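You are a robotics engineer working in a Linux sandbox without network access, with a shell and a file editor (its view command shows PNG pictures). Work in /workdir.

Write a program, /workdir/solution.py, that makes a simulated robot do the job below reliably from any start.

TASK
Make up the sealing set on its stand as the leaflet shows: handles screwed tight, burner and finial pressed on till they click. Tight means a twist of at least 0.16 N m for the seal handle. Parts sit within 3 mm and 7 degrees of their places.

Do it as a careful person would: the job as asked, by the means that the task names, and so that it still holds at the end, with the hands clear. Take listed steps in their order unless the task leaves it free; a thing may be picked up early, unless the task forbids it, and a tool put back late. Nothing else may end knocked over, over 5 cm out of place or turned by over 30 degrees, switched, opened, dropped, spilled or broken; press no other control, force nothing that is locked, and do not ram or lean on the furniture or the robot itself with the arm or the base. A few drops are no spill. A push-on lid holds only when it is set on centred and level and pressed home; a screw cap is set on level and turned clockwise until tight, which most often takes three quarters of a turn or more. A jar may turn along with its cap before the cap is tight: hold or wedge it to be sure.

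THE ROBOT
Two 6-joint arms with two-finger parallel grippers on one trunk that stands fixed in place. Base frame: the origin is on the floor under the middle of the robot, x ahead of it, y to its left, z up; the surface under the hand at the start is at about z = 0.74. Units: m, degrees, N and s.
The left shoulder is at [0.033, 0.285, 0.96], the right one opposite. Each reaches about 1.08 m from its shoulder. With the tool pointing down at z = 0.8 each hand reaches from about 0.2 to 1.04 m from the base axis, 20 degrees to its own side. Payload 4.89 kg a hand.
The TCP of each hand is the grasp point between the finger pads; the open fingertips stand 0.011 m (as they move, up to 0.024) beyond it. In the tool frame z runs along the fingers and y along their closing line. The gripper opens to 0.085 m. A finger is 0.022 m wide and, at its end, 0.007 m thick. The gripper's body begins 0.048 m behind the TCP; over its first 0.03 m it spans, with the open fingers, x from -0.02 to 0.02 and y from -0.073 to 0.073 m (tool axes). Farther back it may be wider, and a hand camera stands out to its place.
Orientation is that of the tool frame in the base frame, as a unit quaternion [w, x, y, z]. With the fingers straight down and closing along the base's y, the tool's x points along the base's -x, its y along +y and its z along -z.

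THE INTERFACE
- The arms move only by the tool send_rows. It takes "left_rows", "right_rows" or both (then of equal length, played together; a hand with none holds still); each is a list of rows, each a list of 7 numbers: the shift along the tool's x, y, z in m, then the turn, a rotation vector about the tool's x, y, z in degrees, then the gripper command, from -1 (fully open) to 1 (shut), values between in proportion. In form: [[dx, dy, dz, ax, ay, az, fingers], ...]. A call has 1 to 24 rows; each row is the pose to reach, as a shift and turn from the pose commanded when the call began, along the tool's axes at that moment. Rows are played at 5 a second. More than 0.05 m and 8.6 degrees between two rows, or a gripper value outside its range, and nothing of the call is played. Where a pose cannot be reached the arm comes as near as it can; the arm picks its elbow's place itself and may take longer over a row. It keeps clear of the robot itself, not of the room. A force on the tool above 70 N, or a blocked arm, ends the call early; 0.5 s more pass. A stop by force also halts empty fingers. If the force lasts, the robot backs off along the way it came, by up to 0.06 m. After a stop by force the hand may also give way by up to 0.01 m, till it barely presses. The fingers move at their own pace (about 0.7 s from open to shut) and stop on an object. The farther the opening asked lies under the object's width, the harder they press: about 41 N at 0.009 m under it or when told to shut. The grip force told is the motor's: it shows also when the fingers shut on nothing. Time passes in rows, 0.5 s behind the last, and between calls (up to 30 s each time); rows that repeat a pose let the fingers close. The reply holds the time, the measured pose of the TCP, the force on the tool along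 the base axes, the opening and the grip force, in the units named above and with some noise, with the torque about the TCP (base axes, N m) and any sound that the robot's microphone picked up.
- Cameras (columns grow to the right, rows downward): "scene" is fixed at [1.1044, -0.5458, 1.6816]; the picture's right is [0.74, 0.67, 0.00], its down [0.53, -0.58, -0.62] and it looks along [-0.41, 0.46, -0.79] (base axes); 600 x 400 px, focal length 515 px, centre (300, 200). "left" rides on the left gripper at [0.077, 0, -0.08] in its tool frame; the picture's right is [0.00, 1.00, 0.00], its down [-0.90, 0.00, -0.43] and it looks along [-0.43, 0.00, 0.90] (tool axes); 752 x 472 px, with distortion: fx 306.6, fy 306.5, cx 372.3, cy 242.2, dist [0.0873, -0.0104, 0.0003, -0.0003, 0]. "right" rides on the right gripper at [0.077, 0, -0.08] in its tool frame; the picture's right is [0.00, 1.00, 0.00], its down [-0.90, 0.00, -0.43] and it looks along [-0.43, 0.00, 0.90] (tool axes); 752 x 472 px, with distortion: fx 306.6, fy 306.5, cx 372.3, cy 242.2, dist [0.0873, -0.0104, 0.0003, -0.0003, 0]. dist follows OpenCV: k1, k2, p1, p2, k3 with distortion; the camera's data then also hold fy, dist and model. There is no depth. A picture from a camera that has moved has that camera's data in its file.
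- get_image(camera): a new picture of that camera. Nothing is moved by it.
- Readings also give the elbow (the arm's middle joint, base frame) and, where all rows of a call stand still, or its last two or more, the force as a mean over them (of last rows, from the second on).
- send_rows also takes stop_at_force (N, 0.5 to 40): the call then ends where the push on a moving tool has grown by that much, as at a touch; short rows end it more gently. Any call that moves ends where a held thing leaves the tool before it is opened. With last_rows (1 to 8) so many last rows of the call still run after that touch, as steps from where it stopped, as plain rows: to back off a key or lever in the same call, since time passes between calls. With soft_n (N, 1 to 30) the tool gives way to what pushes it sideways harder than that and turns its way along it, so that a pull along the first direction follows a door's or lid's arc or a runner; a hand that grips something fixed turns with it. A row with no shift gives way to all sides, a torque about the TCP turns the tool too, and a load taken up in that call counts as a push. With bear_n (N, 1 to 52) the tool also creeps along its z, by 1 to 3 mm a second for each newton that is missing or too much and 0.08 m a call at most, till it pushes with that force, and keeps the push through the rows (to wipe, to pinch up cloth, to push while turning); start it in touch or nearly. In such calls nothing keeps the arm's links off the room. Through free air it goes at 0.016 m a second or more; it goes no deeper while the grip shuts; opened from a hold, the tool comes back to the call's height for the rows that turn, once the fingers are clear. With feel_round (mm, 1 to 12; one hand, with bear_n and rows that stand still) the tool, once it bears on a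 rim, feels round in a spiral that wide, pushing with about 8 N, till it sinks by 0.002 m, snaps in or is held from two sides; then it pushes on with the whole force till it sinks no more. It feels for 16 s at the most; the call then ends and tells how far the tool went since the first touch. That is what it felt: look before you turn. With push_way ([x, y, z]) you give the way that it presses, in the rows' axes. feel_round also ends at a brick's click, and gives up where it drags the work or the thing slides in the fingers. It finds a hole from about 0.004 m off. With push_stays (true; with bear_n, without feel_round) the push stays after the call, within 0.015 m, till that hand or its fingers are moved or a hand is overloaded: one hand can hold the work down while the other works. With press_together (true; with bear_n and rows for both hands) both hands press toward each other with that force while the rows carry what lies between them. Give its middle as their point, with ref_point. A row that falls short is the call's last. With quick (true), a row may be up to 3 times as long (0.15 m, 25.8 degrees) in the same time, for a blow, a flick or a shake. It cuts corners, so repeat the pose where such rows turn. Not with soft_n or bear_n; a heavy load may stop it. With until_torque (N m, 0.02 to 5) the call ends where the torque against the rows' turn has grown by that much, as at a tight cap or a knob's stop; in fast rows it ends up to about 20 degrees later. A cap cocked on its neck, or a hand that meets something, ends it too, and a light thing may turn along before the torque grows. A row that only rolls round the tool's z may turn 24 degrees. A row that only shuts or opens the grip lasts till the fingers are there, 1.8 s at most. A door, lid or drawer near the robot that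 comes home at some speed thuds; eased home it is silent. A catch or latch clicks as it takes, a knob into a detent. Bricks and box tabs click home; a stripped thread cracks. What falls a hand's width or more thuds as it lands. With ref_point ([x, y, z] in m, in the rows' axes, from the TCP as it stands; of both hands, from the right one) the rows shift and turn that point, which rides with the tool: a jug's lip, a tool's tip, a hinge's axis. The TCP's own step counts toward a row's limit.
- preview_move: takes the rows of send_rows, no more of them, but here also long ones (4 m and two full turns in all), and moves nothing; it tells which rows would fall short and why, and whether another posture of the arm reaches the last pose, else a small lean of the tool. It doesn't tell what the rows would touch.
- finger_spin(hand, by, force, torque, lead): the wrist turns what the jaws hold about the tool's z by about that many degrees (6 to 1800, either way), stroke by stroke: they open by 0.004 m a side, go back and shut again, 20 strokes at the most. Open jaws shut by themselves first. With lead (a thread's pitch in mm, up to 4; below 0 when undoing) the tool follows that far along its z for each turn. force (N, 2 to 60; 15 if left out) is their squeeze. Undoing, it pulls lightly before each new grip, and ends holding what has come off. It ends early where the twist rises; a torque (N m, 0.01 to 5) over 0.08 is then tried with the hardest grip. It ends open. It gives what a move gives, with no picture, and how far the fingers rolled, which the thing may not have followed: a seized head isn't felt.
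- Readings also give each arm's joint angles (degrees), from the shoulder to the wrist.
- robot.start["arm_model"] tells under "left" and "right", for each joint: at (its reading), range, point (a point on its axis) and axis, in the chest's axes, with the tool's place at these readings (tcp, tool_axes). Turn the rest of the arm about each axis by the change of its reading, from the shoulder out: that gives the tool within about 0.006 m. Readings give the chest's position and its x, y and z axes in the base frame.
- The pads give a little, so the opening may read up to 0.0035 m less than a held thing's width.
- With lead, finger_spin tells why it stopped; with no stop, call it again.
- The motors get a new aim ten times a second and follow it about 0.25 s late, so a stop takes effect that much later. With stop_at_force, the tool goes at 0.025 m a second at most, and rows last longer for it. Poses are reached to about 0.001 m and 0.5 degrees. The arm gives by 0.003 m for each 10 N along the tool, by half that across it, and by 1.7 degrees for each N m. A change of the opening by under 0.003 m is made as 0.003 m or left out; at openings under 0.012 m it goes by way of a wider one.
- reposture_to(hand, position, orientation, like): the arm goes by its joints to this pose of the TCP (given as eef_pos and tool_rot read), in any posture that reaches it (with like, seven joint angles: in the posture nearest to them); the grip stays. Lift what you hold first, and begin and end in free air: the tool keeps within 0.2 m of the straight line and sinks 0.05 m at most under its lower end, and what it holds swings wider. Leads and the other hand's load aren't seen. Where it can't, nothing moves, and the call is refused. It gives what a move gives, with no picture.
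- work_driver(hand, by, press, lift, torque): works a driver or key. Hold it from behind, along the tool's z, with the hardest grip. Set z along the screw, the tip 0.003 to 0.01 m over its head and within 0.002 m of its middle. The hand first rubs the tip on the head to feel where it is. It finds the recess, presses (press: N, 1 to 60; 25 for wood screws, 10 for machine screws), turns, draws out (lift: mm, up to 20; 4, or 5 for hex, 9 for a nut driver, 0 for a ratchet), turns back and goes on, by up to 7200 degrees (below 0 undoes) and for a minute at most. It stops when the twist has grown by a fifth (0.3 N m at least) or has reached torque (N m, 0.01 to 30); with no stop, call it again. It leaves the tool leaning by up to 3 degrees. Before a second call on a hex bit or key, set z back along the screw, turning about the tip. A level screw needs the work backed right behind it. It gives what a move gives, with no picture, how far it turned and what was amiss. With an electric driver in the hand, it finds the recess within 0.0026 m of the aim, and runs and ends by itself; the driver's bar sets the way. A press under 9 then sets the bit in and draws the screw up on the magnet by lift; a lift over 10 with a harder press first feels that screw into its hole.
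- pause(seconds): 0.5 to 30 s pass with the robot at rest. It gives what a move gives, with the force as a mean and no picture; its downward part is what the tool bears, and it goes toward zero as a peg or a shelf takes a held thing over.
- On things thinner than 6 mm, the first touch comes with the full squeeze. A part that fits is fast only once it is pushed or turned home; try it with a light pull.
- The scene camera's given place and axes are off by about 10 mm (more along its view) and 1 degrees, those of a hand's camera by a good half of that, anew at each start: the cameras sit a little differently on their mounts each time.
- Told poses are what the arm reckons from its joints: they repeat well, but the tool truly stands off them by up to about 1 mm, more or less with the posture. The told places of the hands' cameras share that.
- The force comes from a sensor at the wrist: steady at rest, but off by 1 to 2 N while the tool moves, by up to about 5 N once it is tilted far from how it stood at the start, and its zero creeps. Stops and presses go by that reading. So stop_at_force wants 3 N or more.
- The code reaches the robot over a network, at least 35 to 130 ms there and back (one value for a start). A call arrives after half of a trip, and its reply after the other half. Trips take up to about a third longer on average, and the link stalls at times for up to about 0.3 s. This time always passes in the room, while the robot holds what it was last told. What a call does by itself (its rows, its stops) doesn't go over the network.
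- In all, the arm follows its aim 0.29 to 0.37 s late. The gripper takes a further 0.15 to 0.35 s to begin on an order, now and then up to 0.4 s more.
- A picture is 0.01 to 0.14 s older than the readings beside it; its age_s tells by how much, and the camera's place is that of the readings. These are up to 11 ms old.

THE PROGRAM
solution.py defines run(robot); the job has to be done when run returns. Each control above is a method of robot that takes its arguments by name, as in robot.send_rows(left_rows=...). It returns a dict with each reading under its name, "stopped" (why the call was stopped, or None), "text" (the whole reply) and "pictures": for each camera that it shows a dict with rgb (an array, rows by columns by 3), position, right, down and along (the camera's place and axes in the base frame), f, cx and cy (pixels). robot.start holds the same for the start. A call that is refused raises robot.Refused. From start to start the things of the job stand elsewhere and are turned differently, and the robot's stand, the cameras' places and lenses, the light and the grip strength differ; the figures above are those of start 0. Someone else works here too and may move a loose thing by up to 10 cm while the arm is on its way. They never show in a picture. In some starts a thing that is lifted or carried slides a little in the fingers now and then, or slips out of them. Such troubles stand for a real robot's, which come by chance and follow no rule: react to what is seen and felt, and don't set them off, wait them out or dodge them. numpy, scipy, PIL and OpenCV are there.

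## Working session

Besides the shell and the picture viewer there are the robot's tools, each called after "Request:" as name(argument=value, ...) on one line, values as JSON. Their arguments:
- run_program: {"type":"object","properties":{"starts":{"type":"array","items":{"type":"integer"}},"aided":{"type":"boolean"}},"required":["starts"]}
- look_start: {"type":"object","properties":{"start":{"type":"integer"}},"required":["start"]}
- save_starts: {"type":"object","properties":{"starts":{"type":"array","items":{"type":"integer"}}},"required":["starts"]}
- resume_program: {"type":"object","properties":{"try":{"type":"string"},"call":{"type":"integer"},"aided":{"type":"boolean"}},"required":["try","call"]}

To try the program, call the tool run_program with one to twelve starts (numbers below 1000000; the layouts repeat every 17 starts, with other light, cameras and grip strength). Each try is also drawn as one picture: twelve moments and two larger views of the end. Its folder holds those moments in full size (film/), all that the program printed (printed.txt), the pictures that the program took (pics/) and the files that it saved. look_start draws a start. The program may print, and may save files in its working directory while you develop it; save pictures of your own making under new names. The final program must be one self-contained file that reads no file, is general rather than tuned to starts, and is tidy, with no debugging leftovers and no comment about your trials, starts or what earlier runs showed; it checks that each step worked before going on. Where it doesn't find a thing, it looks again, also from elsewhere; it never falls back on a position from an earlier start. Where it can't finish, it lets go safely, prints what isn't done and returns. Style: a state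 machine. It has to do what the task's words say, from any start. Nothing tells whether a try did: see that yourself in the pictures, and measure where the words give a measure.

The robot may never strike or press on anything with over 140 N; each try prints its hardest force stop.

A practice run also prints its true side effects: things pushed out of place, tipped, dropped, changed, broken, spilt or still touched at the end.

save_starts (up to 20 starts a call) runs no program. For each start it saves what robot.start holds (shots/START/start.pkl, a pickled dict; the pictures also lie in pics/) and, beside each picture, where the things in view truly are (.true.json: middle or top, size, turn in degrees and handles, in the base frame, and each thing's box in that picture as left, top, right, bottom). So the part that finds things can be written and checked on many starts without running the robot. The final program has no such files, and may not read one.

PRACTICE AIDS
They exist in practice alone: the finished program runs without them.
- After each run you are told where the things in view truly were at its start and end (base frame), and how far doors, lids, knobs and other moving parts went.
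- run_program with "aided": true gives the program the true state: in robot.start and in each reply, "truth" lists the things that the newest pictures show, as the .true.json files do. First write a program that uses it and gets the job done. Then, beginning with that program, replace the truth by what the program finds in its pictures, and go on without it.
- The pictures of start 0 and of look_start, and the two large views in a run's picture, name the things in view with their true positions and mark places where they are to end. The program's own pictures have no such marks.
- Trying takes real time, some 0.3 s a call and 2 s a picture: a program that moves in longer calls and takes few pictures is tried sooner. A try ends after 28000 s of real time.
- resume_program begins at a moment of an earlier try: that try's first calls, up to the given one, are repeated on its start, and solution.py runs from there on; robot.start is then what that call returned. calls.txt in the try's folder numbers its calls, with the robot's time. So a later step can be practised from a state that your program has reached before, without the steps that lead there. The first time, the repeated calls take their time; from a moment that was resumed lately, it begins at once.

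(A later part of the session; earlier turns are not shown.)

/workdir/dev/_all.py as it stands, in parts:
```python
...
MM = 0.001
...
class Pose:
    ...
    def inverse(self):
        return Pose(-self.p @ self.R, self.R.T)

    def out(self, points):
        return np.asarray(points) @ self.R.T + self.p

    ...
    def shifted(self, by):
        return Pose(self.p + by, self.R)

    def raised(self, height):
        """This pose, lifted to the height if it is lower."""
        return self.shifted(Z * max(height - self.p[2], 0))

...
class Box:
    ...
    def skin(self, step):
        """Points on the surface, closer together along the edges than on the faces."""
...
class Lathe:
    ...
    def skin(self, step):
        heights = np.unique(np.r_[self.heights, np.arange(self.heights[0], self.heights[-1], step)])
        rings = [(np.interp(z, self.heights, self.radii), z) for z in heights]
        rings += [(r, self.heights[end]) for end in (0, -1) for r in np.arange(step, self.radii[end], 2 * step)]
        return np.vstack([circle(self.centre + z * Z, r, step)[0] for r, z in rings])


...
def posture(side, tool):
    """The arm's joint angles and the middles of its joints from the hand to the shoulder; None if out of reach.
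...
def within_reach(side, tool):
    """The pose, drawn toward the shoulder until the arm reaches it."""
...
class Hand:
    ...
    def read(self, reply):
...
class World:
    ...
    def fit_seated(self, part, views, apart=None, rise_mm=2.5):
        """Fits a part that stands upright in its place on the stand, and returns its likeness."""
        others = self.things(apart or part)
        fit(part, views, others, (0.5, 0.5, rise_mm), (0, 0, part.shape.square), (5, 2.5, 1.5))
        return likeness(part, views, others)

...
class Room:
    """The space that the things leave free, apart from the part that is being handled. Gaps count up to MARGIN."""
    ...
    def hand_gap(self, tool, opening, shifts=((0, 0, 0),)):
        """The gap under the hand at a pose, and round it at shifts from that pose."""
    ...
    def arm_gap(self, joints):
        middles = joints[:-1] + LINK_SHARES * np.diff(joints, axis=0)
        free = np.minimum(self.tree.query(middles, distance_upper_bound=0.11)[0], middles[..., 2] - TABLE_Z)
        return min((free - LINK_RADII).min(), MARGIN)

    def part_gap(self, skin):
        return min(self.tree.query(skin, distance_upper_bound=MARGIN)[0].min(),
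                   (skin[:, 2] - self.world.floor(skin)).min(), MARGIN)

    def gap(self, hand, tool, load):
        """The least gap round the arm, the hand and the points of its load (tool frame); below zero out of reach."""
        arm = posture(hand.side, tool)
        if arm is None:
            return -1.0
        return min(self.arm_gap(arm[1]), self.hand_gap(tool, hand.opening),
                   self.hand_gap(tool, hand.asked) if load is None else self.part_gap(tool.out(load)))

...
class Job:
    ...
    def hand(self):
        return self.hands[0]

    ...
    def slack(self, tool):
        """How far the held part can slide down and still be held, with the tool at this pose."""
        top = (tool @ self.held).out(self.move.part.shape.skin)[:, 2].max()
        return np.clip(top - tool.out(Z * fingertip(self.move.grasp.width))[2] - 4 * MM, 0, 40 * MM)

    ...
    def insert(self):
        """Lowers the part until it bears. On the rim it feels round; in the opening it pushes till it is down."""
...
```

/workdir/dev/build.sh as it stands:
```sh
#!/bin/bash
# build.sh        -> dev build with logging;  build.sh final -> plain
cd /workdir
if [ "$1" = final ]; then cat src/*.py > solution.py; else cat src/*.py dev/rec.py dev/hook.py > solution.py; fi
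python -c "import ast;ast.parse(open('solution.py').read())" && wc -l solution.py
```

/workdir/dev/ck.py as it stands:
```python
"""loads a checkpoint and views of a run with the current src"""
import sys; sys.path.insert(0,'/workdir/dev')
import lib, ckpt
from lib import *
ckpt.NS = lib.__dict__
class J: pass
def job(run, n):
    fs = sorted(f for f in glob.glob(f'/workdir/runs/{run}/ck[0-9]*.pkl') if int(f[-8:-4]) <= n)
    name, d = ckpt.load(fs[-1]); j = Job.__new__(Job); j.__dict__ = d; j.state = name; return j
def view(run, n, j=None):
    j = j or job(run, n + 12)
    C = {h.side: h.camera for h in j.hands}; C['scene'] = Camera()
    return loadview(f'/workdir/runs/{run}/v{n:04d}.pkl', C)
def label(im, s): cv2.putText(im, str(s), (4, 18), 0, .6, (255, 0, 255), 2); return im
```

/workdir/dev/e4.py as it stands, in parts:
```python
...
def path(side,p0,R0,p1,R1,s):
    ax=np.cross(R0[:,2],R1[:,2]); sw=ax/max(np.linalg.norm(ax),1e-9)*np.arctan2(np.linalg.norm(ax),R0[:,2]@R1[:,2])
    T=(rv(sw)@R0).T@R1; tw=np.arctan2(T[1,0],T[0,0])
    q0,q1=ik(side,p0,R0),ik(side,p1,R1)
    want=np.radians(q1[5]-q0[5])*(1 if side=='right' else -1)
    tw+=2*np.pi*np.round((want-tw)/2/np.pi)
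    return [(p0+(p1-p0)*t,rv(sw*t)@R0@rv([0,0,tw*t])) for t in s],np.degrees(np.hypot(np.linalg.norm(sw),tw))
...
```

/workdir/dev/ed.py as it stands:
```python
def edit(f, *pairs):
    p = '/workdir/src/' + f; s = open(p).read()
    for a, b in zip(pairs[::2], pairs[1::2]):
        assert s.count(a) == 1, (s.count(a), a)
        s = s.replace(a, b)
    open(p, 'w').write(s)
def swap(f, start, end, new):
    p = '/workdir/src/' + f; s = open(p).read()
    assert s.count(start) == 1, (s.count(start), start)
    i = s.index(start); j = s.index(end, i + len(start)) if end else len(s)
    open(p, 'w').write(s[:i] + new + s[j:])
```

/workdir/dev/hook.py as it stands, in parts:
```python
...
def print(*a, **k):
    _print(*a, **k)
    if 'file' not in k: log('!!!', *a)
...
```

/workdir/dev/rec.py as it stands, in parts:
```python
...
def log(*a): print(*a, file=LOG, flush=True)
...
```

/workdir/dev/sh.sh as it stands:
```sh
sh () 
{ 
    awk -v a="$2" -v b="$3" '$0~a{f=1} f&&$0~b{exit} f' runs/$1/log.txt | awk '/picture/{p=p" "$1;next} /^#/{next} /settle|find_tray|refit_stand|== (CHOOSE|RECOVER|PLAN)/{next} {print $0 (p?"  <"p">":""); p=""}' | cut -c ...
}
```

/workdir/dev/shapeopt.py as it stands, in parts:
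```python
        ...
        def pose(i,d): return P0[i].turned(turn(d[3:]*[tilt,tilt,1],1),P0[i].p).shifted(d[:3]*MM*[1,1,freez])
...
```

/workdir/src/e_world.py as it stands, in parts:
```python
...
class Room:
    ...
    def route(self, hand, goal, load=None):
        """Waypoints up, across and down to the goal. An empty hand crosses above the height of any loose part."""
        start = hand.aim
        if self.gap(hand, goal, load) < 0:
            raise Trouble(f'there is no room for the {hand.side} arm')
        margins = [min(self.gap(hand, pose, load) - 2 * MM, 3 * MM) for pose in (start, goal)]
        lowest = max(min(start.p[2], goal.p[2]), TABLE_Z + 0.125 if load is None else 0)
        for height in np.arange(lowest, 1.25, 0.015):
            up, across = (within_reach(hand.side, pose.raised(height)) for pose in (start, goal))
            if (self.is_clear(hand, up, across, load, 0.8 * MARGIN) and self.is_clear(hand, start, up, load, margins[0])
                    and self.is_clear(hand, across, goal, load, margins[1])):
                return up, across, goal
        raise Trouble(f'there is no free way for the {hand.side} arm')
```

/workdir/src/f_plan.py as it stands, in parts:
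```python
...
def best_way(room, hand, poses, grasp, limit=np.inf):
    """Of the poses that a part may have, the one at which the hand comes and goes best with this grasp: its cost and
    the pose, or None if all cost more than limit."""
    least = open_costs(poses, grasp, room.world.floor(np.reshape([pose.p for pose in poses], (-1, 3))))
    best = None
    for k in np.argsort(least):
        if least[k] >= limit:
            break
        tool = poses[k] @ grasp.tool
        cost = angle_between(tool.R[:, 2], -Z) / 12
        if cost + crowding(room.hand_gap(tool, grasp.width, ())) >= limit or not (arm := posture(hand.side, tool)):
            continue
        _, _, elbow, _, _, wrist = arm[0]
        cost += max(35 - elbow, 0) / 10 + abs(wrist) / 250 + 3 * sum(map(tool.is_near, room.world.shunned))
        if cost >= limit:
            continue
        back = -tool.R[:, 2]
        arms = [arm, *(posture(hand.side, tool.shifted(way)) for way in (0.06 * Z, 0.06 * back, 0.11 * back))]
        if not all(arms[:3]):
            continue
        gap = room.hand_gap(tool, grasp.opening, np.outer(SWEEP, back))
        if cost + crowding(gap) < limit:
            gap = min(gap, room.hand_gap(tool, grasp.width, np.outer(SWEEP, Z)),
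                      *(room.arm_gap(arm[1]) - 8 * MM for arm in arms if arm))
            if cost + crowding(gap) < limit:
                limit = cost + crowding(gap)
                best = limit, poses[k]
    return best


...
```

```bash
cd /workdir/dev && cat t_app.py | head -30; (timeout 500 python t_app.py 0 > /tmp/a0.txt 2>&1 & timeout 500 python t_app.py 1 > /tmp/a1.txt 2>&1; wait); cat /tmp/a0.txt /tmp/a1.txt | cut -c1-160 | tail -30
```

```text
"""track() on all recorded approaches"""
from ck import *
import re
S={}
for d in sorted(glob.glob('/workdir/runs/01[4-9]_*'))[int(sys.argv[1])::2]:
    run=os.path.basename(d); L=open(d+'/log.txt').read()
    for m in re.finditer(r'plan_step.*pick \[([^]]*)\].*\n== APPROACH \[([^]]*)\] after call (\d+)\n(?:#\d+ t=.*\n)*#(\d+) picture.*\n(?:   .*\n)*(.*)\n((?:#.*\n)*)(.*)',L):
        pick,name,n0,n=np.array(m[1].split(),float)*MM,m[2],int(m[3]),int(m[4])
        j=job(run,n0); w=j.world; v=view(run,n,j)
        c=[p for p in w.loose if p.kind.split()[-1] in name]
        if not c: continue
        p=min(c,key=lambda p:length(p.pose.p-pick))
        if length(p.pose.p-pick)>.002: continue
        q=p.at(p.pose); a=w.settle(q,[v],3,w.things(p)) or 0; t0=time.time(); b=w.track(p,v); S.setdefault(p.kind.split()[-1],[]).append(round(b,2))
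        if b<.55 or length(p.middle-q.middle)>.3*MM: print(run,name,n,'%.2f %.2f'%(a,b),(p.middle-q.middle)*1000,'%.1fs'%(time.time()-t0),m[5][-30:] if '!!!' in m[5] else '',m[7][-40:] if '!!!' in m[7] else '')
print({k:sorted(v)[:6] for k,v in S.items()})
014_start12 burner 320 0.47 0.50 [-5.99  4.9   0.  ] 0.6s fer nearby is not where it was 
014_start12 burner 330 0.49 0.50 [-6.12  4.67  0.  ] 0.7s fer nearby is not where it was 
014_start12 burner 340 0.51 0.51 [0. 0. 0.] 0.6s fer nearby is not where it was 
014_start12 burner 350 0.51 0.51 [-3.58  0.85  0.  ] 0.6s fer nearby is not where it was 
015_start13 lamp 240 0.04 0.04 [0. 0. 0.] 0.7s : the part is not where it was 
016_start21 handle 3 213 0.36 0.90 [2.69 2.94 0.  ] 0.7s  
016_start21 handle 3 225 0.23 0.31 [4.26 1.22 0.  ] 0.6s  he fingers shut to 0 mm, not on the part
016_start27 handle 3 218 0.14 0.55 [-1.8   3.74  0.  ] 0.7s  
018_start26 handle 3 221 0.55 0.64 [ 1.07 -0.26  0.  ] 0.8s  
019_start20 handle 3 228 0.53 0.60 [-1.97  0.17  0.  ] 0.7s  
{'die': [0.62, 0.73, 0.74, 0.76, 0.78, 0.78], 'ferrule': [0.76, 0.78, 0.8, 0.82, 0.84, 0.84], 'handle': [0.31, 0.55, 0.57, 0.6, 0.61, 0.63], 'lamp': [0.04, 0.7,
014_start1 ferrule 1 438 0.06 0.06 [0. 0. 0.] 0.4s : the part is not where it was 
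015_start15 handle 3 213 0.21 0.80 [13.56 -5.22  0.  ] 0.6s  : the fingers met something on their way
015_start15 lamp 265 0.54 0.54 [0. 0. 0.] 0.7s  
015_start3 baton 2 (red) 583 0.26 0.70 [-11.79   0.95   0.  ] 0.5s  he fingers shut to 0 mm, not on the part
015_start3 baton 2 (red) 590 0.02 0.02 [0. 0. 0.] 0.5s : the part is not where it was 
015_start7 handle 3 203 0.39 0.58 [-1.02  4.24  0.  ] 0.7s  
015_start9 handle 3 201 0.67 0.69 [ 0.73 -0.21  0.  ] 0.7s  
015_start9 snuffer 302 0.43 0.69 [-0.27  1.97  0.  ] 0.5s  
016_start32 lamp 257 0.54 0.54 [0. 0. 0.] 0.7s  
018_start44 burner 313 0.55 0.58 [ 2.44 -0.7   0.  ] 0.6s  
{'die': [0.75, 0.75, 0.79, 0.82, 0.83, 0.84], 'ferrule': [0.06, 0.85, 0.86, 0.88, 0.88, 0.88], 'handle': [0.58, 0.69, 0.73, 0.76, 0.77, 0.77], 'lamp': [0.54, 0.
```

```bash
cd /workdir && dev/build.sh && cat dev/conf.json
```

```text
2252 solution.py
{}
```

Request:
run_program(starts=[29,30,37,39])

```text
start 29: the program ran to its end; ended at 840 s after 419 calls; force stops 0; side effects: none; picture: runs/021_start29/film.png
truly, at the start (base frame, m): sealing stand middle [0.745, -0.02, 0.777], turned 81.0 degrees; seal die middle [0.761, -0.351, 0.769], turned 87.0 degrees; seal ferrule middle [0.696, -0.341, 0.751], turned 81.0 degrees; seal die middle [0.626, -0.29, 0.769], turned 174.0 degrees; seal ferrule middle [0.844, -0.181, 0.746], turned -9.0 degrees; seal die middle [0.76, -0.233, 0.769], turned 179.0 degrees; seal ferrule middle [0.719, -0.199, 0.751], turned 171.0 degrees; spirit lamp middle [0.744, 0.181, 0.769], turned 83.0 degrees; lamp snuffer middle [0.758, 0.3, 0.758], turned 83.0 degrees; ribbon spool middle [0.881, 0.398, 0.748], turned -129.0 degrees; ribbon spool middle [0.821, 0.17, 0.753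], turned 83.0 degrees; wax baton middle [0.687, 0.309, 0.79], turned 83.0 degrees; wax baton middle [0.678, 0.225, 0.79], turned 83.0 degrees; wax baton middle [0.673, 0.184, 0.79], turned 83.0 degrees; wax baton middle [0.682, 0.267, 0.79], turned 83.0 degrees; seal handle middle [0.629, -0.331, 0.779], turned 81.0 degrees
truly, at the end (base frame, m): sealing stand middle [0.745, -0.02, 0.777], turned 81.0 degrees; seal die middle [0.686, -0.11, 0.778], turned 79.0 degrees; seal ferrule middle [0.695, -0.048, 0.786], turned 54.0 degrees; seal die middle [0.705, 0.013, 0.778], turned 79.0 degrees; seal ferrule middle [0.686, -0.109, 0.786], turned -4.0 degrees; seal die middle [0.695, -0.048, 0.778], turned 169.0 degrees; seal ferrule middle [0.704, 0.013, 0.786], turned 116.0 degrees; spirit lamp middle [0.718, 0.079, 0.778], turned 45.0 degrees; lamp snuffer middle [0.718, 0.079, 0.821], turned 59.0 degrees; ribbon spool middle [0.8, 0.061, 0.776], turned -168.0 degrees; ribbon spool middle [0.8, 0.061, 0.793], turned 75.0 degrees; wax baton middle [0.779, -0.126, 0.799], turned -9.0 degrees; wax baton middle [0.786, -0.085, 0.799], turned 82.0 degrees; wax baton middle [0.792, -0.043, 0.799], turned -9.0 degrees; wax baton middle [0.798, -0.002, 0.799], turned -9.0 degrees; seal handle middle [0.686, -0.11, 0.826], turned -108.0 degrees
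The sealing set is made up.
time 840.0 calls 419

start 30: the program ran to its end; ended at 879 s after 421 calls; force stops 0; side effects: none; picture: runs/021_start30/film.png
truly, at the start (base frame, m): sealing stand middle [0.741, -0.071, 0.777], turned 93.0 degrees; seal die middle [0.819, -0.393, 0.769], turned 100.0 degrees; seal ferrule middle [0.753, -0.397, 0.751], turned 94.0 degrees; seal die middle [0.815, -0.333, 0.769], turned 89.0 degrees; seal ferrule middle [0.749, -0.337, 0.751], turned 94.0 degrees; seal die middle [0.767, -0.291, 0.769], turned 176.0 degrees; seal ferrule middle [0.725, -0.292, 0.751], turned 144.0 degrees; spirit lamp middle [0.684, 0.129, 0.769], turned 95.0 degrees; lamp snuffer middle [0.675, 0.248, 0.758], turned 95.0 degrees; ribbon spool middle [0.774, 0.352, 0.748], turned -15.0 degrees; ribbon spool middle [0.762, 0.133, 0.753], turned 95.0 degrees; wax baton middle [0.604, 0.244, 0.79], turned 95.0 degrees; wax baton middle [0.61, 0.16, 0.79], turned 95.0 degrees; wax baton middle [0.614, 0.118, 0.79], turned 95.0 degrees; wax baton middle [0.607, 0.202, 0.79], turned 95.0 degrees; seal handle middle [0.685, -0.402, 0.779], turned 94.0 degrees
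truly, at the end (base frame, m): sealing stand middle [0.741, -0.071, 0.777], turned 93.0 degrees; seal die middle [0.695, -0.047, 0.778], turned 90.0 degrees; seal ferrule middle [0.695, -0.047, 0.786], turned 128.0 degrees; seal die middle [0.701, -0.171, 0.778], turned 90.0 degrees; seal ferrule middle [0.698, -0.109, 0.786], turned 110.0 degrees; seal die middle [0.698, -0.109, 0.778], turned -179.0 degrees; seal ferrule middle [0.701, -0.171, 0.786], turned 145.0 degrees; spirit lamp middle [0.694, 0.02, 0.778], turned 113.0 degrees; lamp snuffer middle [0.695, 0.02, 0.821], turned 86.0 degrees; ribbon spool middle [0.78, 0.019, 0.776], turned -42.0 degrees; ribbon spool middle [0.779, 0.019, 0.793], turned 74.0 degrees; wax baton middle [0.797, -0.168, 0.799], turned 3.0 degrees; wax baton middle [0.795, -0.127, 0.799], turned 93.0 degrees; wax baton middle [0.792, -0.084, 0.799], turned -177.0 degrees; wax baton middle [0.789, -0.043, 0.799], turned -178.0 degrees; seal handle middle [0.698, -0.109, 0.826], turned -74.0 degrees
The sealing set is made up.
time 878.5 calls 421

start 37: the program ran to its end; ended at 864 s after 433 calls; force stops 0; side effects: none; picture: runs/021_start37/film.png
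truly, at the start (base frame, m): sealing stand middle [0.75, -0.046, 0.777], turned 75.0 degrees; seal die middle [0.722, -0.369, 0.769], turned 82.0 degrees; seal ferrule middle [0.658, -0.353, 0.751], turned 76.0 degrees; seal die middle [0.736, -0.311, 0.769], turned 71.0 degrees; seal ferrule middle [0.672, -0.27, 0.751], turned -7.0 degrees; seal die middle [0.759, -0.267, 0.769], turned 36.0 degrees; seal ferrule middle [0.704, -0.223, 0.751], turned 144.0 degrees; spirit lamp middle [0.763, 0.158, 0.769], turned 77.0 degrees; lamp snuffer middle [0.79, 0.275, 0.758], turned 77.0 degrees; ribbon spool middle [0.845, 0.262, 0.753], turned -21.0 degrees; ribbon spool middle [0.839, 0.138, 0.753], turned 77.0 degrees; wax baton middle [0.721, 0.291, 0.79], turned 77.0 degrees; wax baton middle [0.702, 0.21, 0.79], turned 77.0 degrees; wax baton middle [0.693, 0.169, 0.79], turned 77.0 degrees; wax baton middle [0.711, 0.25, 0.79], turned 77.0 degrees; seal handle middle [0.592, -0.337, 0.779], turned 76.0 degrees
truly, at the end (base frame, m): sealing stand middle [0.75, -0.046, 0.777], turned 75.0 degrees; seal die middle [0.681, -0.128, 0.778], turned 72.0 degrees; seal ferrule middle [0.697, -0.068, 0.786], turned 87.0 degrees; seal die middle [0.714, -0.009, 0.778], turned 72.0 degrees; seal ferrule middle [0.68, -0.128, 0.786], turned 6.0 degrees; seal die middle [0.697, -0.068, 0.778], turned -18.0 degrees; seal ferrule middle [0.713, -0.009, 0.786], turned 95.0 degrees; spirit lamp middle [0.735, 0.057, 0.778], turned -13.0 degrees; lamp snuffer middle [0.734, 0.057, 0.821], turned 62.0 degrees; ribbon spool middle [0.815, 0.028, 0.776], turned -21.0 degrees; ribbon spool middle [0.815, 0.028, 0.793], turned 77.0 degrees; wax baton middle [0.783, -0.114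, 0.799], turned -105.0 degrees; wax baton middle [0.772, -0.155, 0.799], turned 164.0 degrees; wax baton middle [0.794, -0.074, 0.799], turned -16.0 degrees; wax baton middle [0.806, -0.033, 0.799], turned -15.0 degrees; seal handle middle [0.697, -0.068, 0.826], turned -112.0 degrees
lamp, GRASP: the left arm was stopped on its way
baton 1 (red), APPROACH: there is less room for the fingers than there seemed to be
The sealing set is made up.
time 863.7 calls 433

start 39: the program ran to its end; ended at 1203 s after 568 calls; force stops 0; side effects: none; picture: runs/021_start39/film.png
truly, at the start (base frame, m): sealing stand middle [0.807, -0.043, 0.777], turned -163.0 degrees; seal die middle [0.898, -0.337, 0.769], turned 107.0 degrees; seal ferrule middle [0.833, -0.349, 0.751], turned 101.0 degrees; seal die middle [0.886, -0.278, 0.769], turned 96.0 degrees; seal ferrule middle [0.821, -0.29, 0.751], turned 101.0 degrees; seal die middle [0.886, -0.211, 0.769], turned 105.0 degrees; seal ferrule middle [0.785, -0.225, 0.751], turned -158.0 degrees; spirit lamp middle [0.709, 0.174, 0.769], turned 101.0 degrees; lamp snuffer middle [0.686, 0.291, 0.758], turned 101.0 degrees; ribbon spool middle [0.811, 0.418, 0.748], turned -10.0 degrees; ribbon spool middle [0.786, 0.187, 0.753], turned 101.0 degrees; wax baton middle [0.616, 0.279, 0.79], turned 101.0 degrees; wax baton middle [0.632, 0.196, 0.79], turned 101.0 degrees; wax baton middle [0.64, 0.155, 0.79], turned 101.0 degrees; wax baton middle [0.624, 0.238, 0.79], turned 101.0 degrees; seal handle middle [0.766, -0.362, 0.779], turned 101.0 degrees
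truly, at the end (base frame, m): sealing stand middle [0.807, -0.043, 0.777], turned -163.0 degrees; seal die middle [0.796, -0.094, 0.778], turned 105.0 degrees; seal ferrule middle [0.855, -0.077, 0.786], turned 118.0 degrees; seal die middle [0.914, -0.057, 0.778], turned 104.0 degrees; seal ferrule middle [0.913, -0.057, 0.786], turned 101.0 degrees; seal die middle [0.855, -0.076, 0.778], turned 107.0 degrees; seal ferrule middle [0.796, -0.095, 0.786], turned -159.0 degrees; spirit lamp middle [0.731, -0.113, 0.778], turned 71.0 degrees; lamp snuffer middle [0.731, -0.112, 0.821], turned 73.0 degrees; ribbon spool middle [0.711, -0.029, 0.776], turned -50.0 degrees; ribbon spool middle [0.711, -0.029, 0.793], turned 118.0 degrees; wax baton middle [0.888, 0.033, 0.799], turned -163.0 degrees; wax baton middle [0.848, 0.021, 0.799], turned -163.0 degrees; wax baton middle [0.808, 0.009, 0.799], turned 107.0 degrees; wax baton middle [0.768, -0.003, 0.799], turned 108.0 degrees; seal handle middle [0.855, -0.076, 0.826], turned -81.0 degrees
handle 3, CARRY: there is no free way for the right arm
handle 3, CARRY: there is no free way for the right arm
handle 3, CARRY: there is no free way for the right arm
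handle 3, CARRY: there is no free way for the right arm
lamp, APPROACH: the part is not where it was
The sealing set is made up.
time 1202.9 calls 568
```

```bash
cd /workdir && . dev/sh.sh && sh 021_start39 'PLAN .handle 3' 'PLAN .lamp' | head -70; grep -c leant runs/021*/log.txt; ls runs/021_start39 | grep -v pkl
```

```text
   plan_step 17.9s: right cost 14.2 pitch 90 tip [-3.  0. 50.] open 36.7 final False pick [ 733.35 -282.02  755.65] tilt 86.0 az -86 yaw 25.9 goal [619.6   28.69 750.65] tilt 86.0 az -160 ya
== APPROACH [handle 3] after call 320
== GRASP [handle 3] after call 322  < #322>
== CARRY [handle 3] after call 326
   fit_held 0.0s: d=[ 0.56 -0.17 -1.63] turn=[-0.    0.51 -0.09] sup=(0.9219858050346375, 141)  < #328>
== SET_DOWN [handle 3] after call 328
   lower_to 0.0s: short 1.5 slid -1.8
   plan_step 15.1s: right cost 10.0 pitch 45 tip [-3.  0. 52.] open 36.7 final False pick [619.6   28.69 750.65] tilt 86.0 az -160 yaw 20.0 goal [587.73 -42.91 740.  ] tilt 0.0 az 0 yaw 30.0
== APPROACH [handle 3] after call 332
== GRASP [handle 3] after call 334  < #334>
== CARRY [handle 3] after call 338
!!! handle 3, CARRY: there is no free way for the right arm
   plan_aside 0.3s: right cost 3.8 pitch 45 tip [-3.  0. 52.] open 36.7 final False pick [619.6   28.69 750.65] tilt 86.0 az -160 yaw 20.0 goal [587.73  -2.91 740.  ] tilt 0.0 az 0 yaw 0.0
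== CARRY [handle 3] after call 340
!!! handle 3, CARRY: there is no free way for the right arm
== CARRY [handle 3] after call 342
!!! handle 3, CARRY: there is no free way for the right arm
   plan_aside 0.3s: right cost 3.8 pitch 45 tip [-3.  0. 52.] open 36.7 final False pick [619.6   28.69 750.65] tilt 86.0 az -160 yaw 20.0 goal [567.73  57.09 740.  ] tilt 0.0 az 0 yaw 0.0
== CARRY [handle 3] after call 344
!!! handle 3, CARRY: there is no free way for the right arm
== CARRY [handle 3] after call 346
   fit_held 0.0s: d=[ 1.15 -0.26 -3.52] turn=[ 0.02 -0.09  0.02] sup=(0.7951165437698364, 84)  < #348>
== SET_DOWN [handle 3] after call 348
   lower_to 0.0s: short 1.1 slid -3.3
   plan_step 0.1s: right cost 0.1 pitch 0 tip [ 0.  0. 45.] open 35.1 final True pick [567.73  57.09 740.  ] tilt 0.0 az 0 yaw 30.0 goal [796.12 -94.03 799.99] tilt 0.0 az 0 yaw -174.9
== APPROACH [handle 3] after call 352
== GRASP [handle 3] after call 354  < #354>
== CARRY [handle 3] after call 358
   fit_held 0.0s: d=[ 0.13 -0.2  -0.92] turn=[-0.02  0.08  0.  ] sup=(0.8483425378799438, 140)  < #360>
   fit_seated 0.0s: die like 0.44 d=[ 0.18 -0.44  0.  ] at [26.11 45.9  14.  ]
== INSERT [handle 3] after call 360
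   lower_to 0.0s: short 0.5 slid -0.9
== SCREW [handle 3] after call 362
== CHECK [handle 3] after call 393
   fit_seated 0.0s: handle like 0.93 d=[-1.    0.31  1.1 ] at [26.98 45.31 53.1 ]  < #394>
runs/021_start29/log.txt:0
runs/021_start30/log.txt:0
runs/021_start37/log.txt:0
runs/021_start39/log.txt:0
calls.txt
film
film.png
log.txt
pics
printed.txt
solution.py
```

View /workdir/runs/021_start39/film.png

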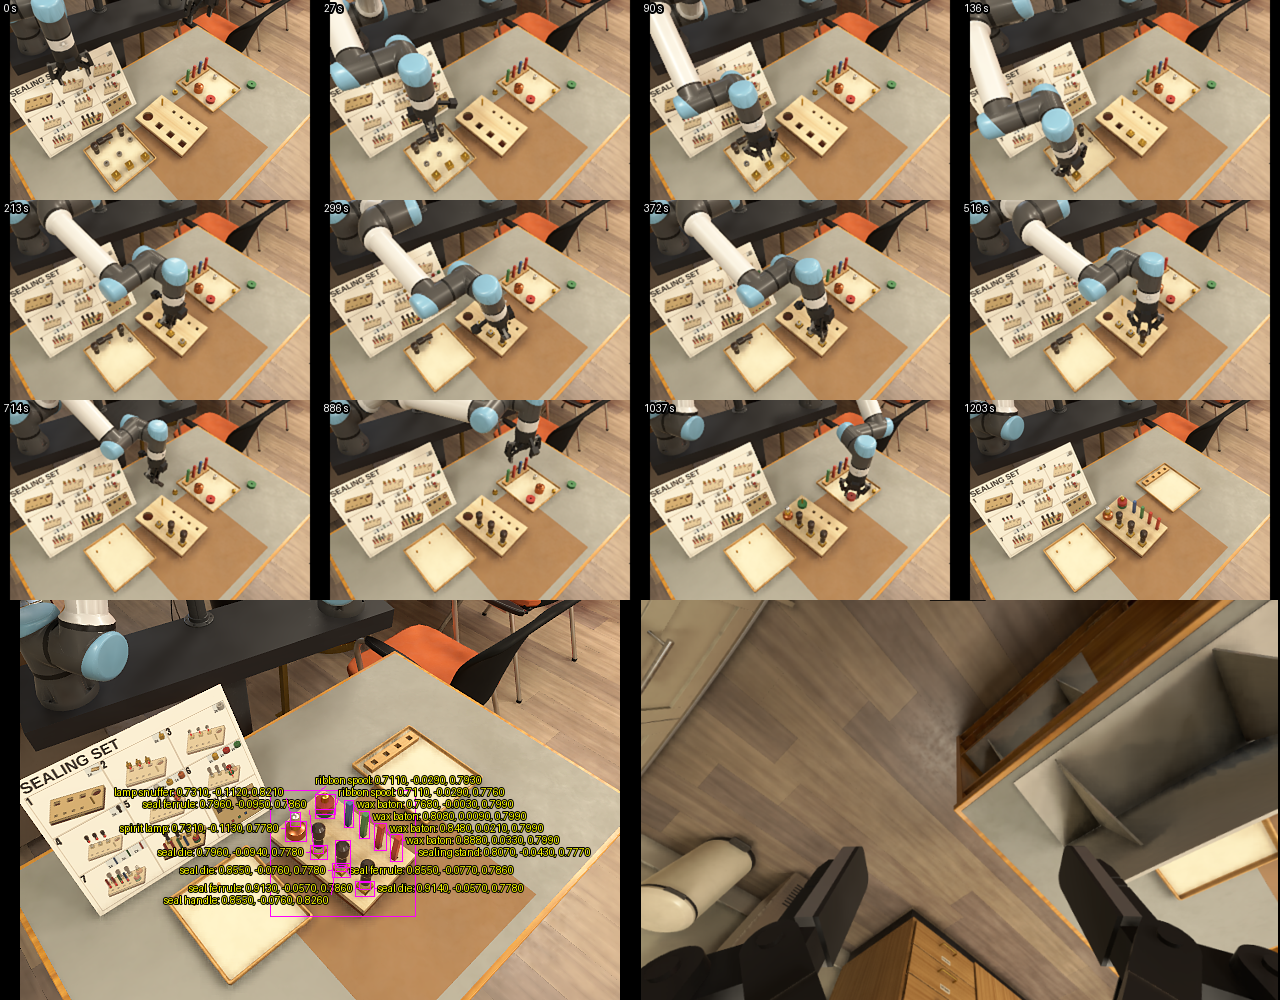

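```bash
cd /workdir/dev && cat ck.py && cat > /tmp/t.py <<'E'
import sys; sys.path.insert(0,'/workdir/dev')
from ck import *
j=job('021_start39',338); W=j.world; h=j.hand; m=j.move
tool=m.goal@j.held.inverse(); rise=max(25*MM,j.slack(tool)+5*MM)
goal=within_reach(h.side,tool.shifted(Z*rise))
load=j.held.out(m.part.shape.skin[::3]); load=np.vstack([load,load-goal.R[2]*j.slack(goal)])
room=Room(W,m.part)
print('slack',j.slack(goal),room.gap(h,h.aim,load),room.gap(h,goal,load))
def parts(t):
    arm=posture(h.side,t)
    if arm is None: return None
    return np.round(np.array([room.arm_gap(arm[1]),room.hand_gap(t,h.opening),room.part_gap(t.out(load))])*1000,1), np.round(arm[0])
for dz in np.arange(0,.2,.012): print(round(dz,3),parts(h.aim.shifted(Z*dz)),parts(goal.shifted(Z*dz)))
E
python /tmp/t.py
```

```text
"""loads a checkpoint and views of a run with the current src"""
import sys; sys.path.insert(0,'/workdir/dev')
import lib, ckpt
from lib import *
ckpt.NS = lib.__dict__
class J: pass
def job(run, n):
    fs = sorted(f for f in glob.glob(f'/workdir/runs/{run}/ck[0-9]*.pkl') if int(f[-8:-4]) <= n)
    name, d = ckpt.load(fs[-1]); j = Job.__new__(Job); j.__dict__ = d; j.state = name; return j
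def view(run, n, j=None):
    j = j or job(run, n + 12)
    C = {h.side: h.camera for h in j.hands}; C['scene'] = Camera()
    return loadview(f'/workdir/runs/{run}/v{n:04d}.pkl', C)
def label(im, s): cv2.putText(im, str(s), (4, 18), 0, .6, (255, 0, 255), 2); return im
slack 0.01220504272482215 0.015 0.012794957275177987
0.0 (array([15., 15., 15.]), array([ 31.,  42., 118., 201.,  97.,   8.])) (array([15. , 15. , 12.8]), array([25., 61., 43., 59., 93., -3.]))
0.012 (array([15., 15., 15.]), array([ 31.,  40., 119., 199.,  97.,   8.])) (array([15., 15., 15.]), array([25., 60., 42., 58., 93., -3.]))
0.024 (array([15., 15., 15.]), array([ 31.,  38., 119., 198.,  97.,   8.])) (array([15., 15., 15.]), array([25., 60., 41., 56., 93., -3.]))
0.036 (array([15., 15., 15.]), array([ 31.,  37., 119., 196.,  97.,   8.])) (array([15., 15., 15.]), array([25., 59., 41., 55., 93., -3.]))
0.048 (array([ 9.2, 15. , 15. ]), array([ 31.,  35., 119., 194.,  97.,   8.])) (array([15., 15., 15.]), array([25., 59., 40., 53., 93., -3.]))
0.06 (array([ 3.5, 15. , 15. ]), array([ 31.,  33., 119., 193.,  97.,   8.])) (array([15., 15., 15.]), array([25., 58., 38., 52., 93., -3.]))
0.072 (array([-0.5, 15. , 15. ]), array([ 31.,  32., 119., 191.,  97.,   8.])) (array([15., 15., 15.]), array([25., 58., 37., 50., 93., -3.]))
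0.084 (array([-2.7, 15. , 15. ]), array([ 31.,  30., 119., 189.,  97.,   8.])) (array([15., 15., 15.]), array([25., 58., 36., 49., 93., -3.]))
0.096 (array([-2.9, 15. , 15. ]), array([ 31.,  29., 119., 188.,  97.,   8.])) (array([15., 15., 15.]), array([25., 58., 34., 47., 93., -3.]))
0.108 (array([-1., 15., 15.]), array([ 31.,  27., 118., 186.,  97.,   8.])) (array([15., 15., 15.]), array([25., 58., 33., 46., 93., -3.]))
0.12 (array([ 2.8, 15. , 15. ]), array([ 31.,  26., 118., 184.,  97.,   8.])) (array([15., 15., 15.]), array([25., 58., 31., 44., 93., -3.]))
0.132 (array([ 8.3, 15. , 15. ]), array([ 31.,  24., 118., 182.,  97.,   8.])) (array([15., 15., 15.]), array([25., 58., 29., 42., 93., -3.]))
0.144 (array([15., 15., 15.]), array([ 31.,  23., 117., 181.,  97.,   8.])) (array([15., 15., 15.]), array([25., 58., 27., 40., 93., -3.]))
0.156 (array([15., 15., 15.]), array([ 31.,  21., 117., 179.,  97.,   8.])) (array([15., 15., 15.]), array([25., 59., 24., 38., 93., -3.]))
0.168 (array([15., 15., 15.]), array([ 31.,  20., 116., 177.,  97.,   8.])) (array([15., 15., 15.]), array([25., 59., 21., 35., 93., -3.]))
0.18 (array([15., 15., 15.]), array([ 31.,  19., 116., 175.,  97.,   8.])) (array([15., 15., 15.]), array([25., 60., 18., 33., 93., -3.]))
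0.192 (array([15., 15., 15.]), array([ 31.,  18., 115., 173.,  97.,   8.])) None
```

```bash
cd /workdir/dev && python - <<'E'
from ed import *
edit('e_world.py', '''        """Waypoints up, across and down to the goal. An empty hand crosses above the height of any loose part."""
''','''        """Waypoints up, across and down to the goal; up at a slant if something overhangs the arm. An empty hand
        crosses above the height of any loose part."""
''', """        for height in np.arange(lowest, 1.25, 0.015):
            up, across = (within_reach(hand.side, pose.raised(height)) for pose in (start, goal))
""", """        for aside, height in itertools.product(0.05 * np.array([0 * X, X, Y, -Y, -X]), np.arange(lowest, 1.25, 0.015)):
            up, across = (within_reach(hand.side, pose.raised(height)) for pose in (start.shifted(aside), goal))
""")
edit('f_plan.py', """        arms = [arm, *(posture(hand.side, tool.shifted(way)) for way in (0.06 * Z, 0.06 * back, 0.11 * back))]
""","""        arms = [arm, *(posture(hand.side, tool.shifted(by * way)) for by in (0.06, 0.11) for way in (Z, back))]
""")
E
cat >> /tmp/t.py <<'E'
t0=time.time(); print([p.p for p in room.route(h,goal,load)],time.time()-t0)
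E
python /tmp/t.py | tail -1; cd ..; . dev/sh.sh; sh 021_start37 'PLAN .lamp' 'PLAN .burner'; sh 021_start37 'PLAN .baton 1' 'PLAN .baton 2'; sh 021_start39 'PLAN .handle 1' 'PLAN .handle 3'
```

```text
[array([ 0.56, -0.04,  0.95]), array([ 0.6 , -0.04,  0.95]), array([ 0.6 , -0.04,  0.83])] 0.8938577175140381
   plan_step 12.9s: left cost 2.7 pitch 0 tip [ 0.  0. 20.] open 52.7 final True pick [762.86 157.38 745.  ] tilt 0.0 az 0 yaw -15.0 goal [734.67  57.86 754.75] tilt 0.0 az 0 yaw -60.5
== APPROACH [lamp] after call 242
== GRASP [lamp] after call 245  < #245>
!!! lamp, GRASP: the left arm was stopped on its way
== FIND [lamp] after call 252
   fit_seated 0.1s: lamp like 0.06 d=[ 0.16  0.24 -1.88] at [94.27 42.91 12.12]  < #254 #256 #258>
   search 0.3s missing {}
       lamp [762.27 156.36 745.  ] tilt 0.0 az 0 yaw 0.0
   plan_step 1.7s: left cost 1.3 pitch 0 tip [ 0.  0. 20.] open 52.7 final True pick [762.27 156.36 745.  ] tilt 0.0 az 0 yaw 30.0 goal [733.8   56.47 754.32] tilt 0.0 az 0 yaw -60.4
== APPROACH [lamp] after call 258
== GRASP [lamp] after call 260  < #260>
== CARRY [lamp] after call 264
   fit_held 0.0s: d=[ 0.01 -0.21 -0.29] turn=[-0.19  0.28  0.  ] sup=(0.7473074197769165, 200)  < #266>
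== INSERT [lamp] after call 266
   lower_to 0.0s: short 0.5 slid -0.3
== CHECK [lamp] after call 270
   fit_seated 0.0s: lamp like 0.74 d=[-0.54  0.26  0.57] at [94.11 43.59 14.57]  < #271>
   plan_step 2.6s: right cost 3.2 pitch 0 tip [ 0.  0. 42.] open 21.0 final True pick [702.17 210.11 745.  ] tilt 0.0 az 0 yaw 79.4 goal [ 771.65 -155.5   754.13] tilt 0.0 az 0 yaw -15.5
== APPROACH [baton 1 (red)] after call 364
!!! baton 1 (red), APPROACH: there is less room for the fingers than there seemed to be  < #367>
   plan_step 2.6s: right cost 3.0 pitch 0 tip [ 3.  0. 42.] open 21.0 final True pick [702.55 212.97 745.  ] tilt 0.0 az 0 yaw -105.4 goal [ 771.65 -155.5   754.13] tilt 0.0 az 0 yaw -15.5
== APPROACH [baton 1 (red)] after call 368
== GRASP [baton 1 (red)] after call 370  < #370>
== CARRY [baton 1 (red)] after call 374
   fit_held 0.0s: d=[-0.   -0.1   0.33] turn=[-0.02  0.01  0.01] sup=(0.8571428656578064, 98)  < #376>
== INSERT [baton 1 (red)] after call 376
   lower_to 0.0s: short -0.6 slid 0.3
== CHECK [baton 1 (red)] after call 380
   fit_seated 0.0s: red baton like 0.94 d=[0.15 0.22 0.43] at [-99.75 -50.09  14.43]  < #381>
   plan_step 0.5s: right cost 9.7 pitch 15 tip [ 0.    0.   47.85] open 35.1 final True pick [ 743.95 -244.29  745.  ] tilt 0.0 az 0 yaw -30.0 goal [915.44 -57.63 800.11] tilt 0.0 az 0 yaw 8
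== APPROACH [handle 1] after call 122
== GRASP [handle 1] after call 124  < #124>
== CARRY [handle 1] after call 128
   fit_held 0.0s: d=[ 0.11 -0.1  -0.63] turn=[-0.03  0.08  0.  ] sup=(0.8163053393363953, 142)  < #130>
   fit_seated 0.0s: die like None d=[-0.59  0.1   0.  ] at [-97.66  45.24  14.  ]
== INSERT [handle 1] after call 130
   lower_to 0.0s: short 0.1 slid -0.6
== SCREW [handle 1] after call 132
== CHECK [handle 1] after call 277
   fit_seated 0.0s: handle like 0.88 d=[-0.11 -0.58  1.19] at [-97.39  45.76  53.19]  < #278>
   plan_step 0.1s: right cost 0.1 pitch 0 tip [ 0.  0. 45.] open 35.1 final True pick [ 766.64 -362.52  745.  ] tilt 0.0 az 0 yaw 0.0 goal [855.25 -75.29 800.07] tilt 0.0 az 0 yaw -174.8
== APPROACH [handle 2] after call 278
== GRASP [handle 2] after call 280  < #280>
== CARRY [handle 2] after call 284
   fit_held 0.0s: d=[ 0.08 -0.26  0.23] turn=[0.07 0.08 0.  ] sup=(0.7112346291542053, 140)  < #286>
   fit_seated 0.0s: die like 0.63 d=[ 0.3  -0.49  0.  ] at [-36.03  45.54  14.  ]
== INSERT [handle 2] after call 286
   lower_to 0.0s: short 2.9 slid 0.2
   lower_to 0.0s: short -1.0 slid 0.2
== SCREW [handle 2] after call 290
== CHECK [handle 2] after call 319
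   fit_seated 0.0s: handle like 0.92 d=[-0.45 -0.43  1.7 ] at [-35.47  45.82  53.7 ]  < #320>
```

```bash
cd /workdir; awk '/APPROACH .lamp/{f=1} f&&/FIND/{exit} f' runs/021_start37/log.txt | cut -c1-330; awk '/APPROACH .baton 1/{f=1} f&&/GRASP/{exit} f' runs/021_start37/log.txt | cut -c1-200; awk '/SCREW .handle 1/{f=1} f&&/CHECK/{exit} f' runs/021_start39/log.txt | cut -c1-170 | tail -22
```

```text
== APPROACH [lamp] after call 242
#243 t=522.0 send_r r 14 q p=[ 359.5 -599.6 1129.6] F=[-0.4, 0.3, -0.1] T=[-0.06, -0.03, 0.01] w=34.8/0.0
#244 t=525.6 send_r l 15 q p=[762.4 156.1 836.9] F=[0.8, 0.6, 0.9] T=[-0.07, 0.11, 0.0] w=53.2/0.1
#245 picture left
   settle 0.0s: lamp like 0.85 d=[0.01 0.11 0.  ] tilt 0
   settle 0.0s: lamp like 0.29 d=[-0.78  0.3   0.  ] tilt 180
   settle 0.0s: red spool like 0.98 d=[0.18 0.02 0.  ] tilt 0
   settle 0.0s: blue baton like 0.84 d=[0.34 0.53 0.  ] tilt 0
   settle 0.0s: lamp like 0.86 d=[-0.  0.  0.] tilt 0
   settle 0.0s: green baton like 0.82 d=[0.16 0.3  0.  ] tilt 0
   settle 0.0s: red baton like 0.57 d=[-0.14 -0.4   0.  ] tilt 0
   settle 0.0s: burner like 0.72 d=[-0.06 -0.    0.  ] tilt 0
== GRASP [lamp] after call 245
#246 t=526.9 send_r l 2 q p=[762.5 156.1 837.1] F=[0.9, 0.5, 1.0] T=[-0.06, 0.12, 0.0] w=53.2/0.0
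#247 t=529.6 send_r l 10 {'stop_at_force': 5} p=[763.  156.1 788.4] F=[0.9, 0.0, 0.8] T=[0.0, 0.12, 0.0] w=53.2/0.0
#248 t=531.5 send_r l 1 {} p=[763.  156.1 788.5] F=[0.8, 0.2, 0.9] T=[-0.03, 0.12, 0.0] w=43.5/42.9
#249 t=532.8 send_r l 5 q p=[763.1 156.  809. ] F=[1.0, 0.4, 0.7] T=[-0.04, 0.13, -0.02] w=27.6/1.5 stopped in row 5 (left hand): the held thing left the tool; the commanded pose is now the measured one
!!! lamp, GRASP: the left arm was stopped on its way
== RECOVER [lamp] after call 249
#250 t=533.9 send_r l 2 {} p=[763. 156. 809.] F=[0.9, 0.5, 0.9] T=[-0.06, 0.12, -0.02] w=16.0/42.9
#251 t=535.2 send_r l 1 {} p=[763. 156. 809.] F=[0.9, 0.3, 0.3] T=[-0.04, 0.12, -0.02] w=22.4/0.2
#252 t=537.0 send_r l 6 q p=[762.7 156.5 869.1] F=[0.9, 0.3, 0.1] T=[-0.04, 0.12, -0.02] w=22.8/0.2
== CHOOSE [lamp] after call 252
== APPROACH [baton 1 (red)] after call 364
#365 t=729.6 send_r l 15 q p=[ 360.4  599.9 1130.1] F=[1.3, 0.3, 0.3] T=[-0.05, 0.17, -0.02] w=0.0/30.6
#366 t=733.5 send_r r 16 q p=[702.8 210.  880.5] F=[-0.9, 0.1, -0.3] T=[-0.02, -0.12, 0.02] w=20.7/0.1
#367 picture right
   settle 0.0s: red baton like 0.84 d=[0.2  2.43 0.  ] tilt 0
   settle 0.0s: red baton like 0.84 d=[0.2  2.43 0.  ] tilt 180
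   settle 0.0s: blue baton like 0.94 d=[0.57 2.32 0.  ] tilt 0
   settle 0.0s: red baton like None d=[0.77 2.3  0.  ] tilt 0
   settle 0.0s: green baton like 0.86 d=[0.08 0.15 0.  ] tilt 0
   settle 0.0s: red baton like 0.91 d=[0.18 0.43 0.  ] tilt 0
!!! baton 1 (red), APPROACH: there is less room for the fingers than there seemed to be
== RECOVER [baton 1 (red)] after call 367
#368 t=734.8 send_r r 2 {} p=[702.9 209.8 880.3] F=[-1.0, 0.3, -0.2] T=[-0.06, -0.14, 0.02] w=20.7/0.1
== CHOOSE [baton 1 (red)] after call 368
== PLAN [baton 1 (red)] after call 368
   plan_step 2.6s: right cost 3.0 pitch 0 tip [ 3.  0. 42.] open 21.0 final True pick [702.55 212.97 745.  ] tilt 0.0 az 0 yaw -105.4 goal [ 771.65 -155.5   754.13] tilt 0.0 az 0 yaw -15.5
== APPROACH [baton 1 (red)] after call 368
#369 t=740.4 send_r r 12 q p=[702.2 210.1 879.8] F=[-0.1, -0.1, 0.4] T=[-0.02, -0.01, 0.03] w=20.7/0.0
#370 picture right
   settle 0.0s: red baton like 0.91 d=[-0.61 -3.07  0.  ] tilt 0
   settle 0.0s: red baton like 0.91 d=[-0.61 -3.07  0.  ] tilt 180
   settle 0.0s: blue baton like 0.3 d=[0.27 0.91 0.  ] tilt 0
   settle 0.0s: red baton like 0.89 d=[0.08 0.19 0.  ] tilt 0
   settle 0.0s: green baton like 1.0 d=[-0.12 -0.42  0.  ] tilt 0
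   settle 0.0s: red baton like 0.91 d=[-0.13 -0.58  0.  ] tilt 0
#256 t=532.2 send_r r 9 {} p=[908.5 -61.6 865.7] F=[1.4, 0.0, 0.5] T=[-0.02, 0.23, 0.09] w=35.6/0.1
#257 t=533.5 send_r r 1 {} p=[908.5 -61.5 866.1] F=[1.4, 0.3, 1.1] T=[-0.05, 0.24, 0.11] w=27.2/49.1
#258 t=534.7 send_r r 3 {} p=[908.5 -61.2 866.1] F=[1.3, 0.8, 0.1] T=[0.04, 0.3, 0.11] w=27.2/48.8
#259 t=536.0 send_r r 3 {} p=[908.4 -60.5 866. ] F=[2.2, 0.2, -0.3] T=[-0.08, 0.22, 0.07] w=27.2/48.6
#260 t=537.3 send_r r 3 {} p=[908.3 -60.3 866. ] F=[1.7, 0.5, 0.3] T=[0.07, 0.33, 0.1] w=27.2/48.5
#261 t=538.6 send_r r 3 {} p=[908.  -59.8 866.2] F=[1.4, 0.6, 0.4] T=[0.03, 0.24, 0.08] w=27.2/49.0
#262 t=539.9 send_r r 3 {} p=[908.2 -59.2 866.1] F=[1.9, 1.1, 0.1] T=[0.19, 0.17, 0.12] w=27.2/48.6
#263 t=541.1 send_r r 3 {} p=[908.3 -59.1 866.1] F=[1.1, 0.9, -0.2] T=[0.08, 0.22, 0.08] w=27.2/48.7
#264 t=542.4 send_r r 3 {} p=[908.  -58.2 866.2] F=[1.8, 1.2, -0.2] T=[0.23, 0.15, 0.11] w=27.2/48.9
#265 t=543.7 send_r r 3 {} p=[908.  -58.  866.3] F=[1.2, 0.6, 0.3] T=[0.08, 0.23, 0.08] w=27.2/48.8
#266 t=545.0 send_r r 3 {} p=[908.1 -57.6 866.2] F=[1.6, 0.8, 0.0] T=[0.1, 0.06, 0.08] w=27.2/48.9
#267 t=546.3 send_r r 3 {} p=[908.2 -56.9 866. ] F=[1.5, 1.7, 0.5] T=[0.22, 0.1, 0.11] w=27.2/48.4
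#268 t=547.6 send_r r 3 {} p=[908.3 -56.8 866.1] F=[1.3, 1.9, 0.3] T=[0.17, 0.07, 0.08] w=27.2/49.0
#269 t=548.8 send_r r 3 {} p=[908.2 -56.4 866.1] F=[2.0, 1.4, 0.2] T=[0.29, 0.07, 0.12] w=27.2/48.9
#270 t=550.1 send_r r 1 {} p=[908.3 -56.4 866.1] F=[1.3, -0.3, -0.1] T=[0.04, 0.18, 0.05] w=35.6/0.1
#271 t=553.6 send_r r 14 {} p=[912.6 -65.1 866.1] F=[1.1, 0.5, 0.4] T=[-0.1, 0.19, 0.09] w=35.6/0.0
#272 t=554.9 send_r r 1 {} p=[912.6 -65.1 866.2] F=[1.4, 0.4, 0.6] T=[-0.05, 0.25, 0.1] w=26.8/48.9
#273 t=556.0 send_r r 15 {'until_torque': 0.1} p=[911.9 -64.8 866. ] F=[2.6, -0.2, 0.7] T=[0.13, 0.21, -0.15] w=26.8/48.7 stopped in row 3 (right hand): the torque grew b
#274 t=557.3 send_r r 3 {} p=[911.4 -64.6 866. ] F=[1.5, 0.2, 0.6] T=[-0.05, 0.28, 0.12] w=26.8/48.7
#275 t=558.6 send_r r 3 {} p=[911.  -64.3 866. ] F=[2.2, 0.2, 0.1] T=[0.05, 0.29, 0.44] w=26.8/49.3
#276 t=559.7 send_r r 1 {} p=[911.  -64.3 866.1] F=[1.8, 0.0, -0.1] T=[-0.01, 0.27, 0.11] w=35.6/0.0
#277 t=561.2 send_r r 4 q p=[907.1 -74.  903.1] F=[1.7, 0.2, -0.2] T=[-0.02, 0.24, 0.09] w=35.6/0.0
```

```bash
cd /workdir; cat runs/01[4-9]*/log.txt runs/02*/log.txt | grep -o "heard[^;]*" | sed 's/[0-9.]\+/N/g' | sort | uniq -c | sort -rn | head; python - <<'E'
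import glob,re,numpy as np
last=[]
for f in sorted(glob.glob('runs/01[4-9]*/log.txt')+glob.glob('runs/02*/log.txt')):
    L=open(f).read()
    for m in re.finditer(r'== SCREW.*\n((?:#.*\n|   .*\n)*)== CHECK.*\n(?:#.*\n)*   fit_seated.*at \[([^]]*)\]',L):
        T=[(float(x),float(w)) for x,w in re.findall(r'T=\[[^,]*,[^,]*, ([^]]*)\] w=[0-9.]*/([0-9.]*)',m[1])]
        idle=np.median([t for t,w in T if w<2]); held=[t for t,w in T if w>10]
        last.append((round(held[-1]-idle,2),round(max(held)-idle,2),len(T),float(m[2].split()[2]),f[5:-8]))
a=np.array([l[:4] for l in last]); print(len(a)); print(np.percentile(a,[0,5,25,50,75,95,100],axis=0)); print(sorted(last)[:5]); print(sorted(last,key=lambda l:-l[2])[:6])
E
```

```text
     54 heard: snap
     11 heard: thud
91
[[  0.24    0.24   29.     51.04 ]
 [  0.26    0.26   29.     51.255]
 [  0.275   0.275  29.     51.76 ]
 [  0.31    0.31   29.     52.27 ]
 [  0.33    0.33   30.     52.785]
 [  0.37    0.37   31.     53.53 ]
 [  0.47    0.47  145.     54.47 ]]
[(np.float64(0.24), np.float64(0.24), 29, 51.79, '019_start24'), (np.float64(0.25), np.float64(0.25), 29, 51.84, '016_start21'), (np.float64(0.25), np.float64(0.25), 29, 52.53, '015_start3'), (np.float64(0.25), np.float64(0.25), 29, 52.82, '016_start23'), (np.float64(0.26), np.float64(0.26), 29, 51.54, '016_start27')]
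[(np.float64(0.36), np.float64(0.36), 145, 53.19, '021_start39'), (np.float64(0.32), np.float64(0.32), 78, 52.9, '015_start5'), (np.float64(0.36), np.float64(0.36), 41, 52.44, '015_start5'), (np.float64(0.31), np.float64(0.31), 32, 52.48, '014_start1'), (np.float64(0.34), np.float64(0.34), 31, 52.97, '020_start35'), (np.float64(0.34), np.float64(0.34), 31, 53.1, '021_start39')]
```

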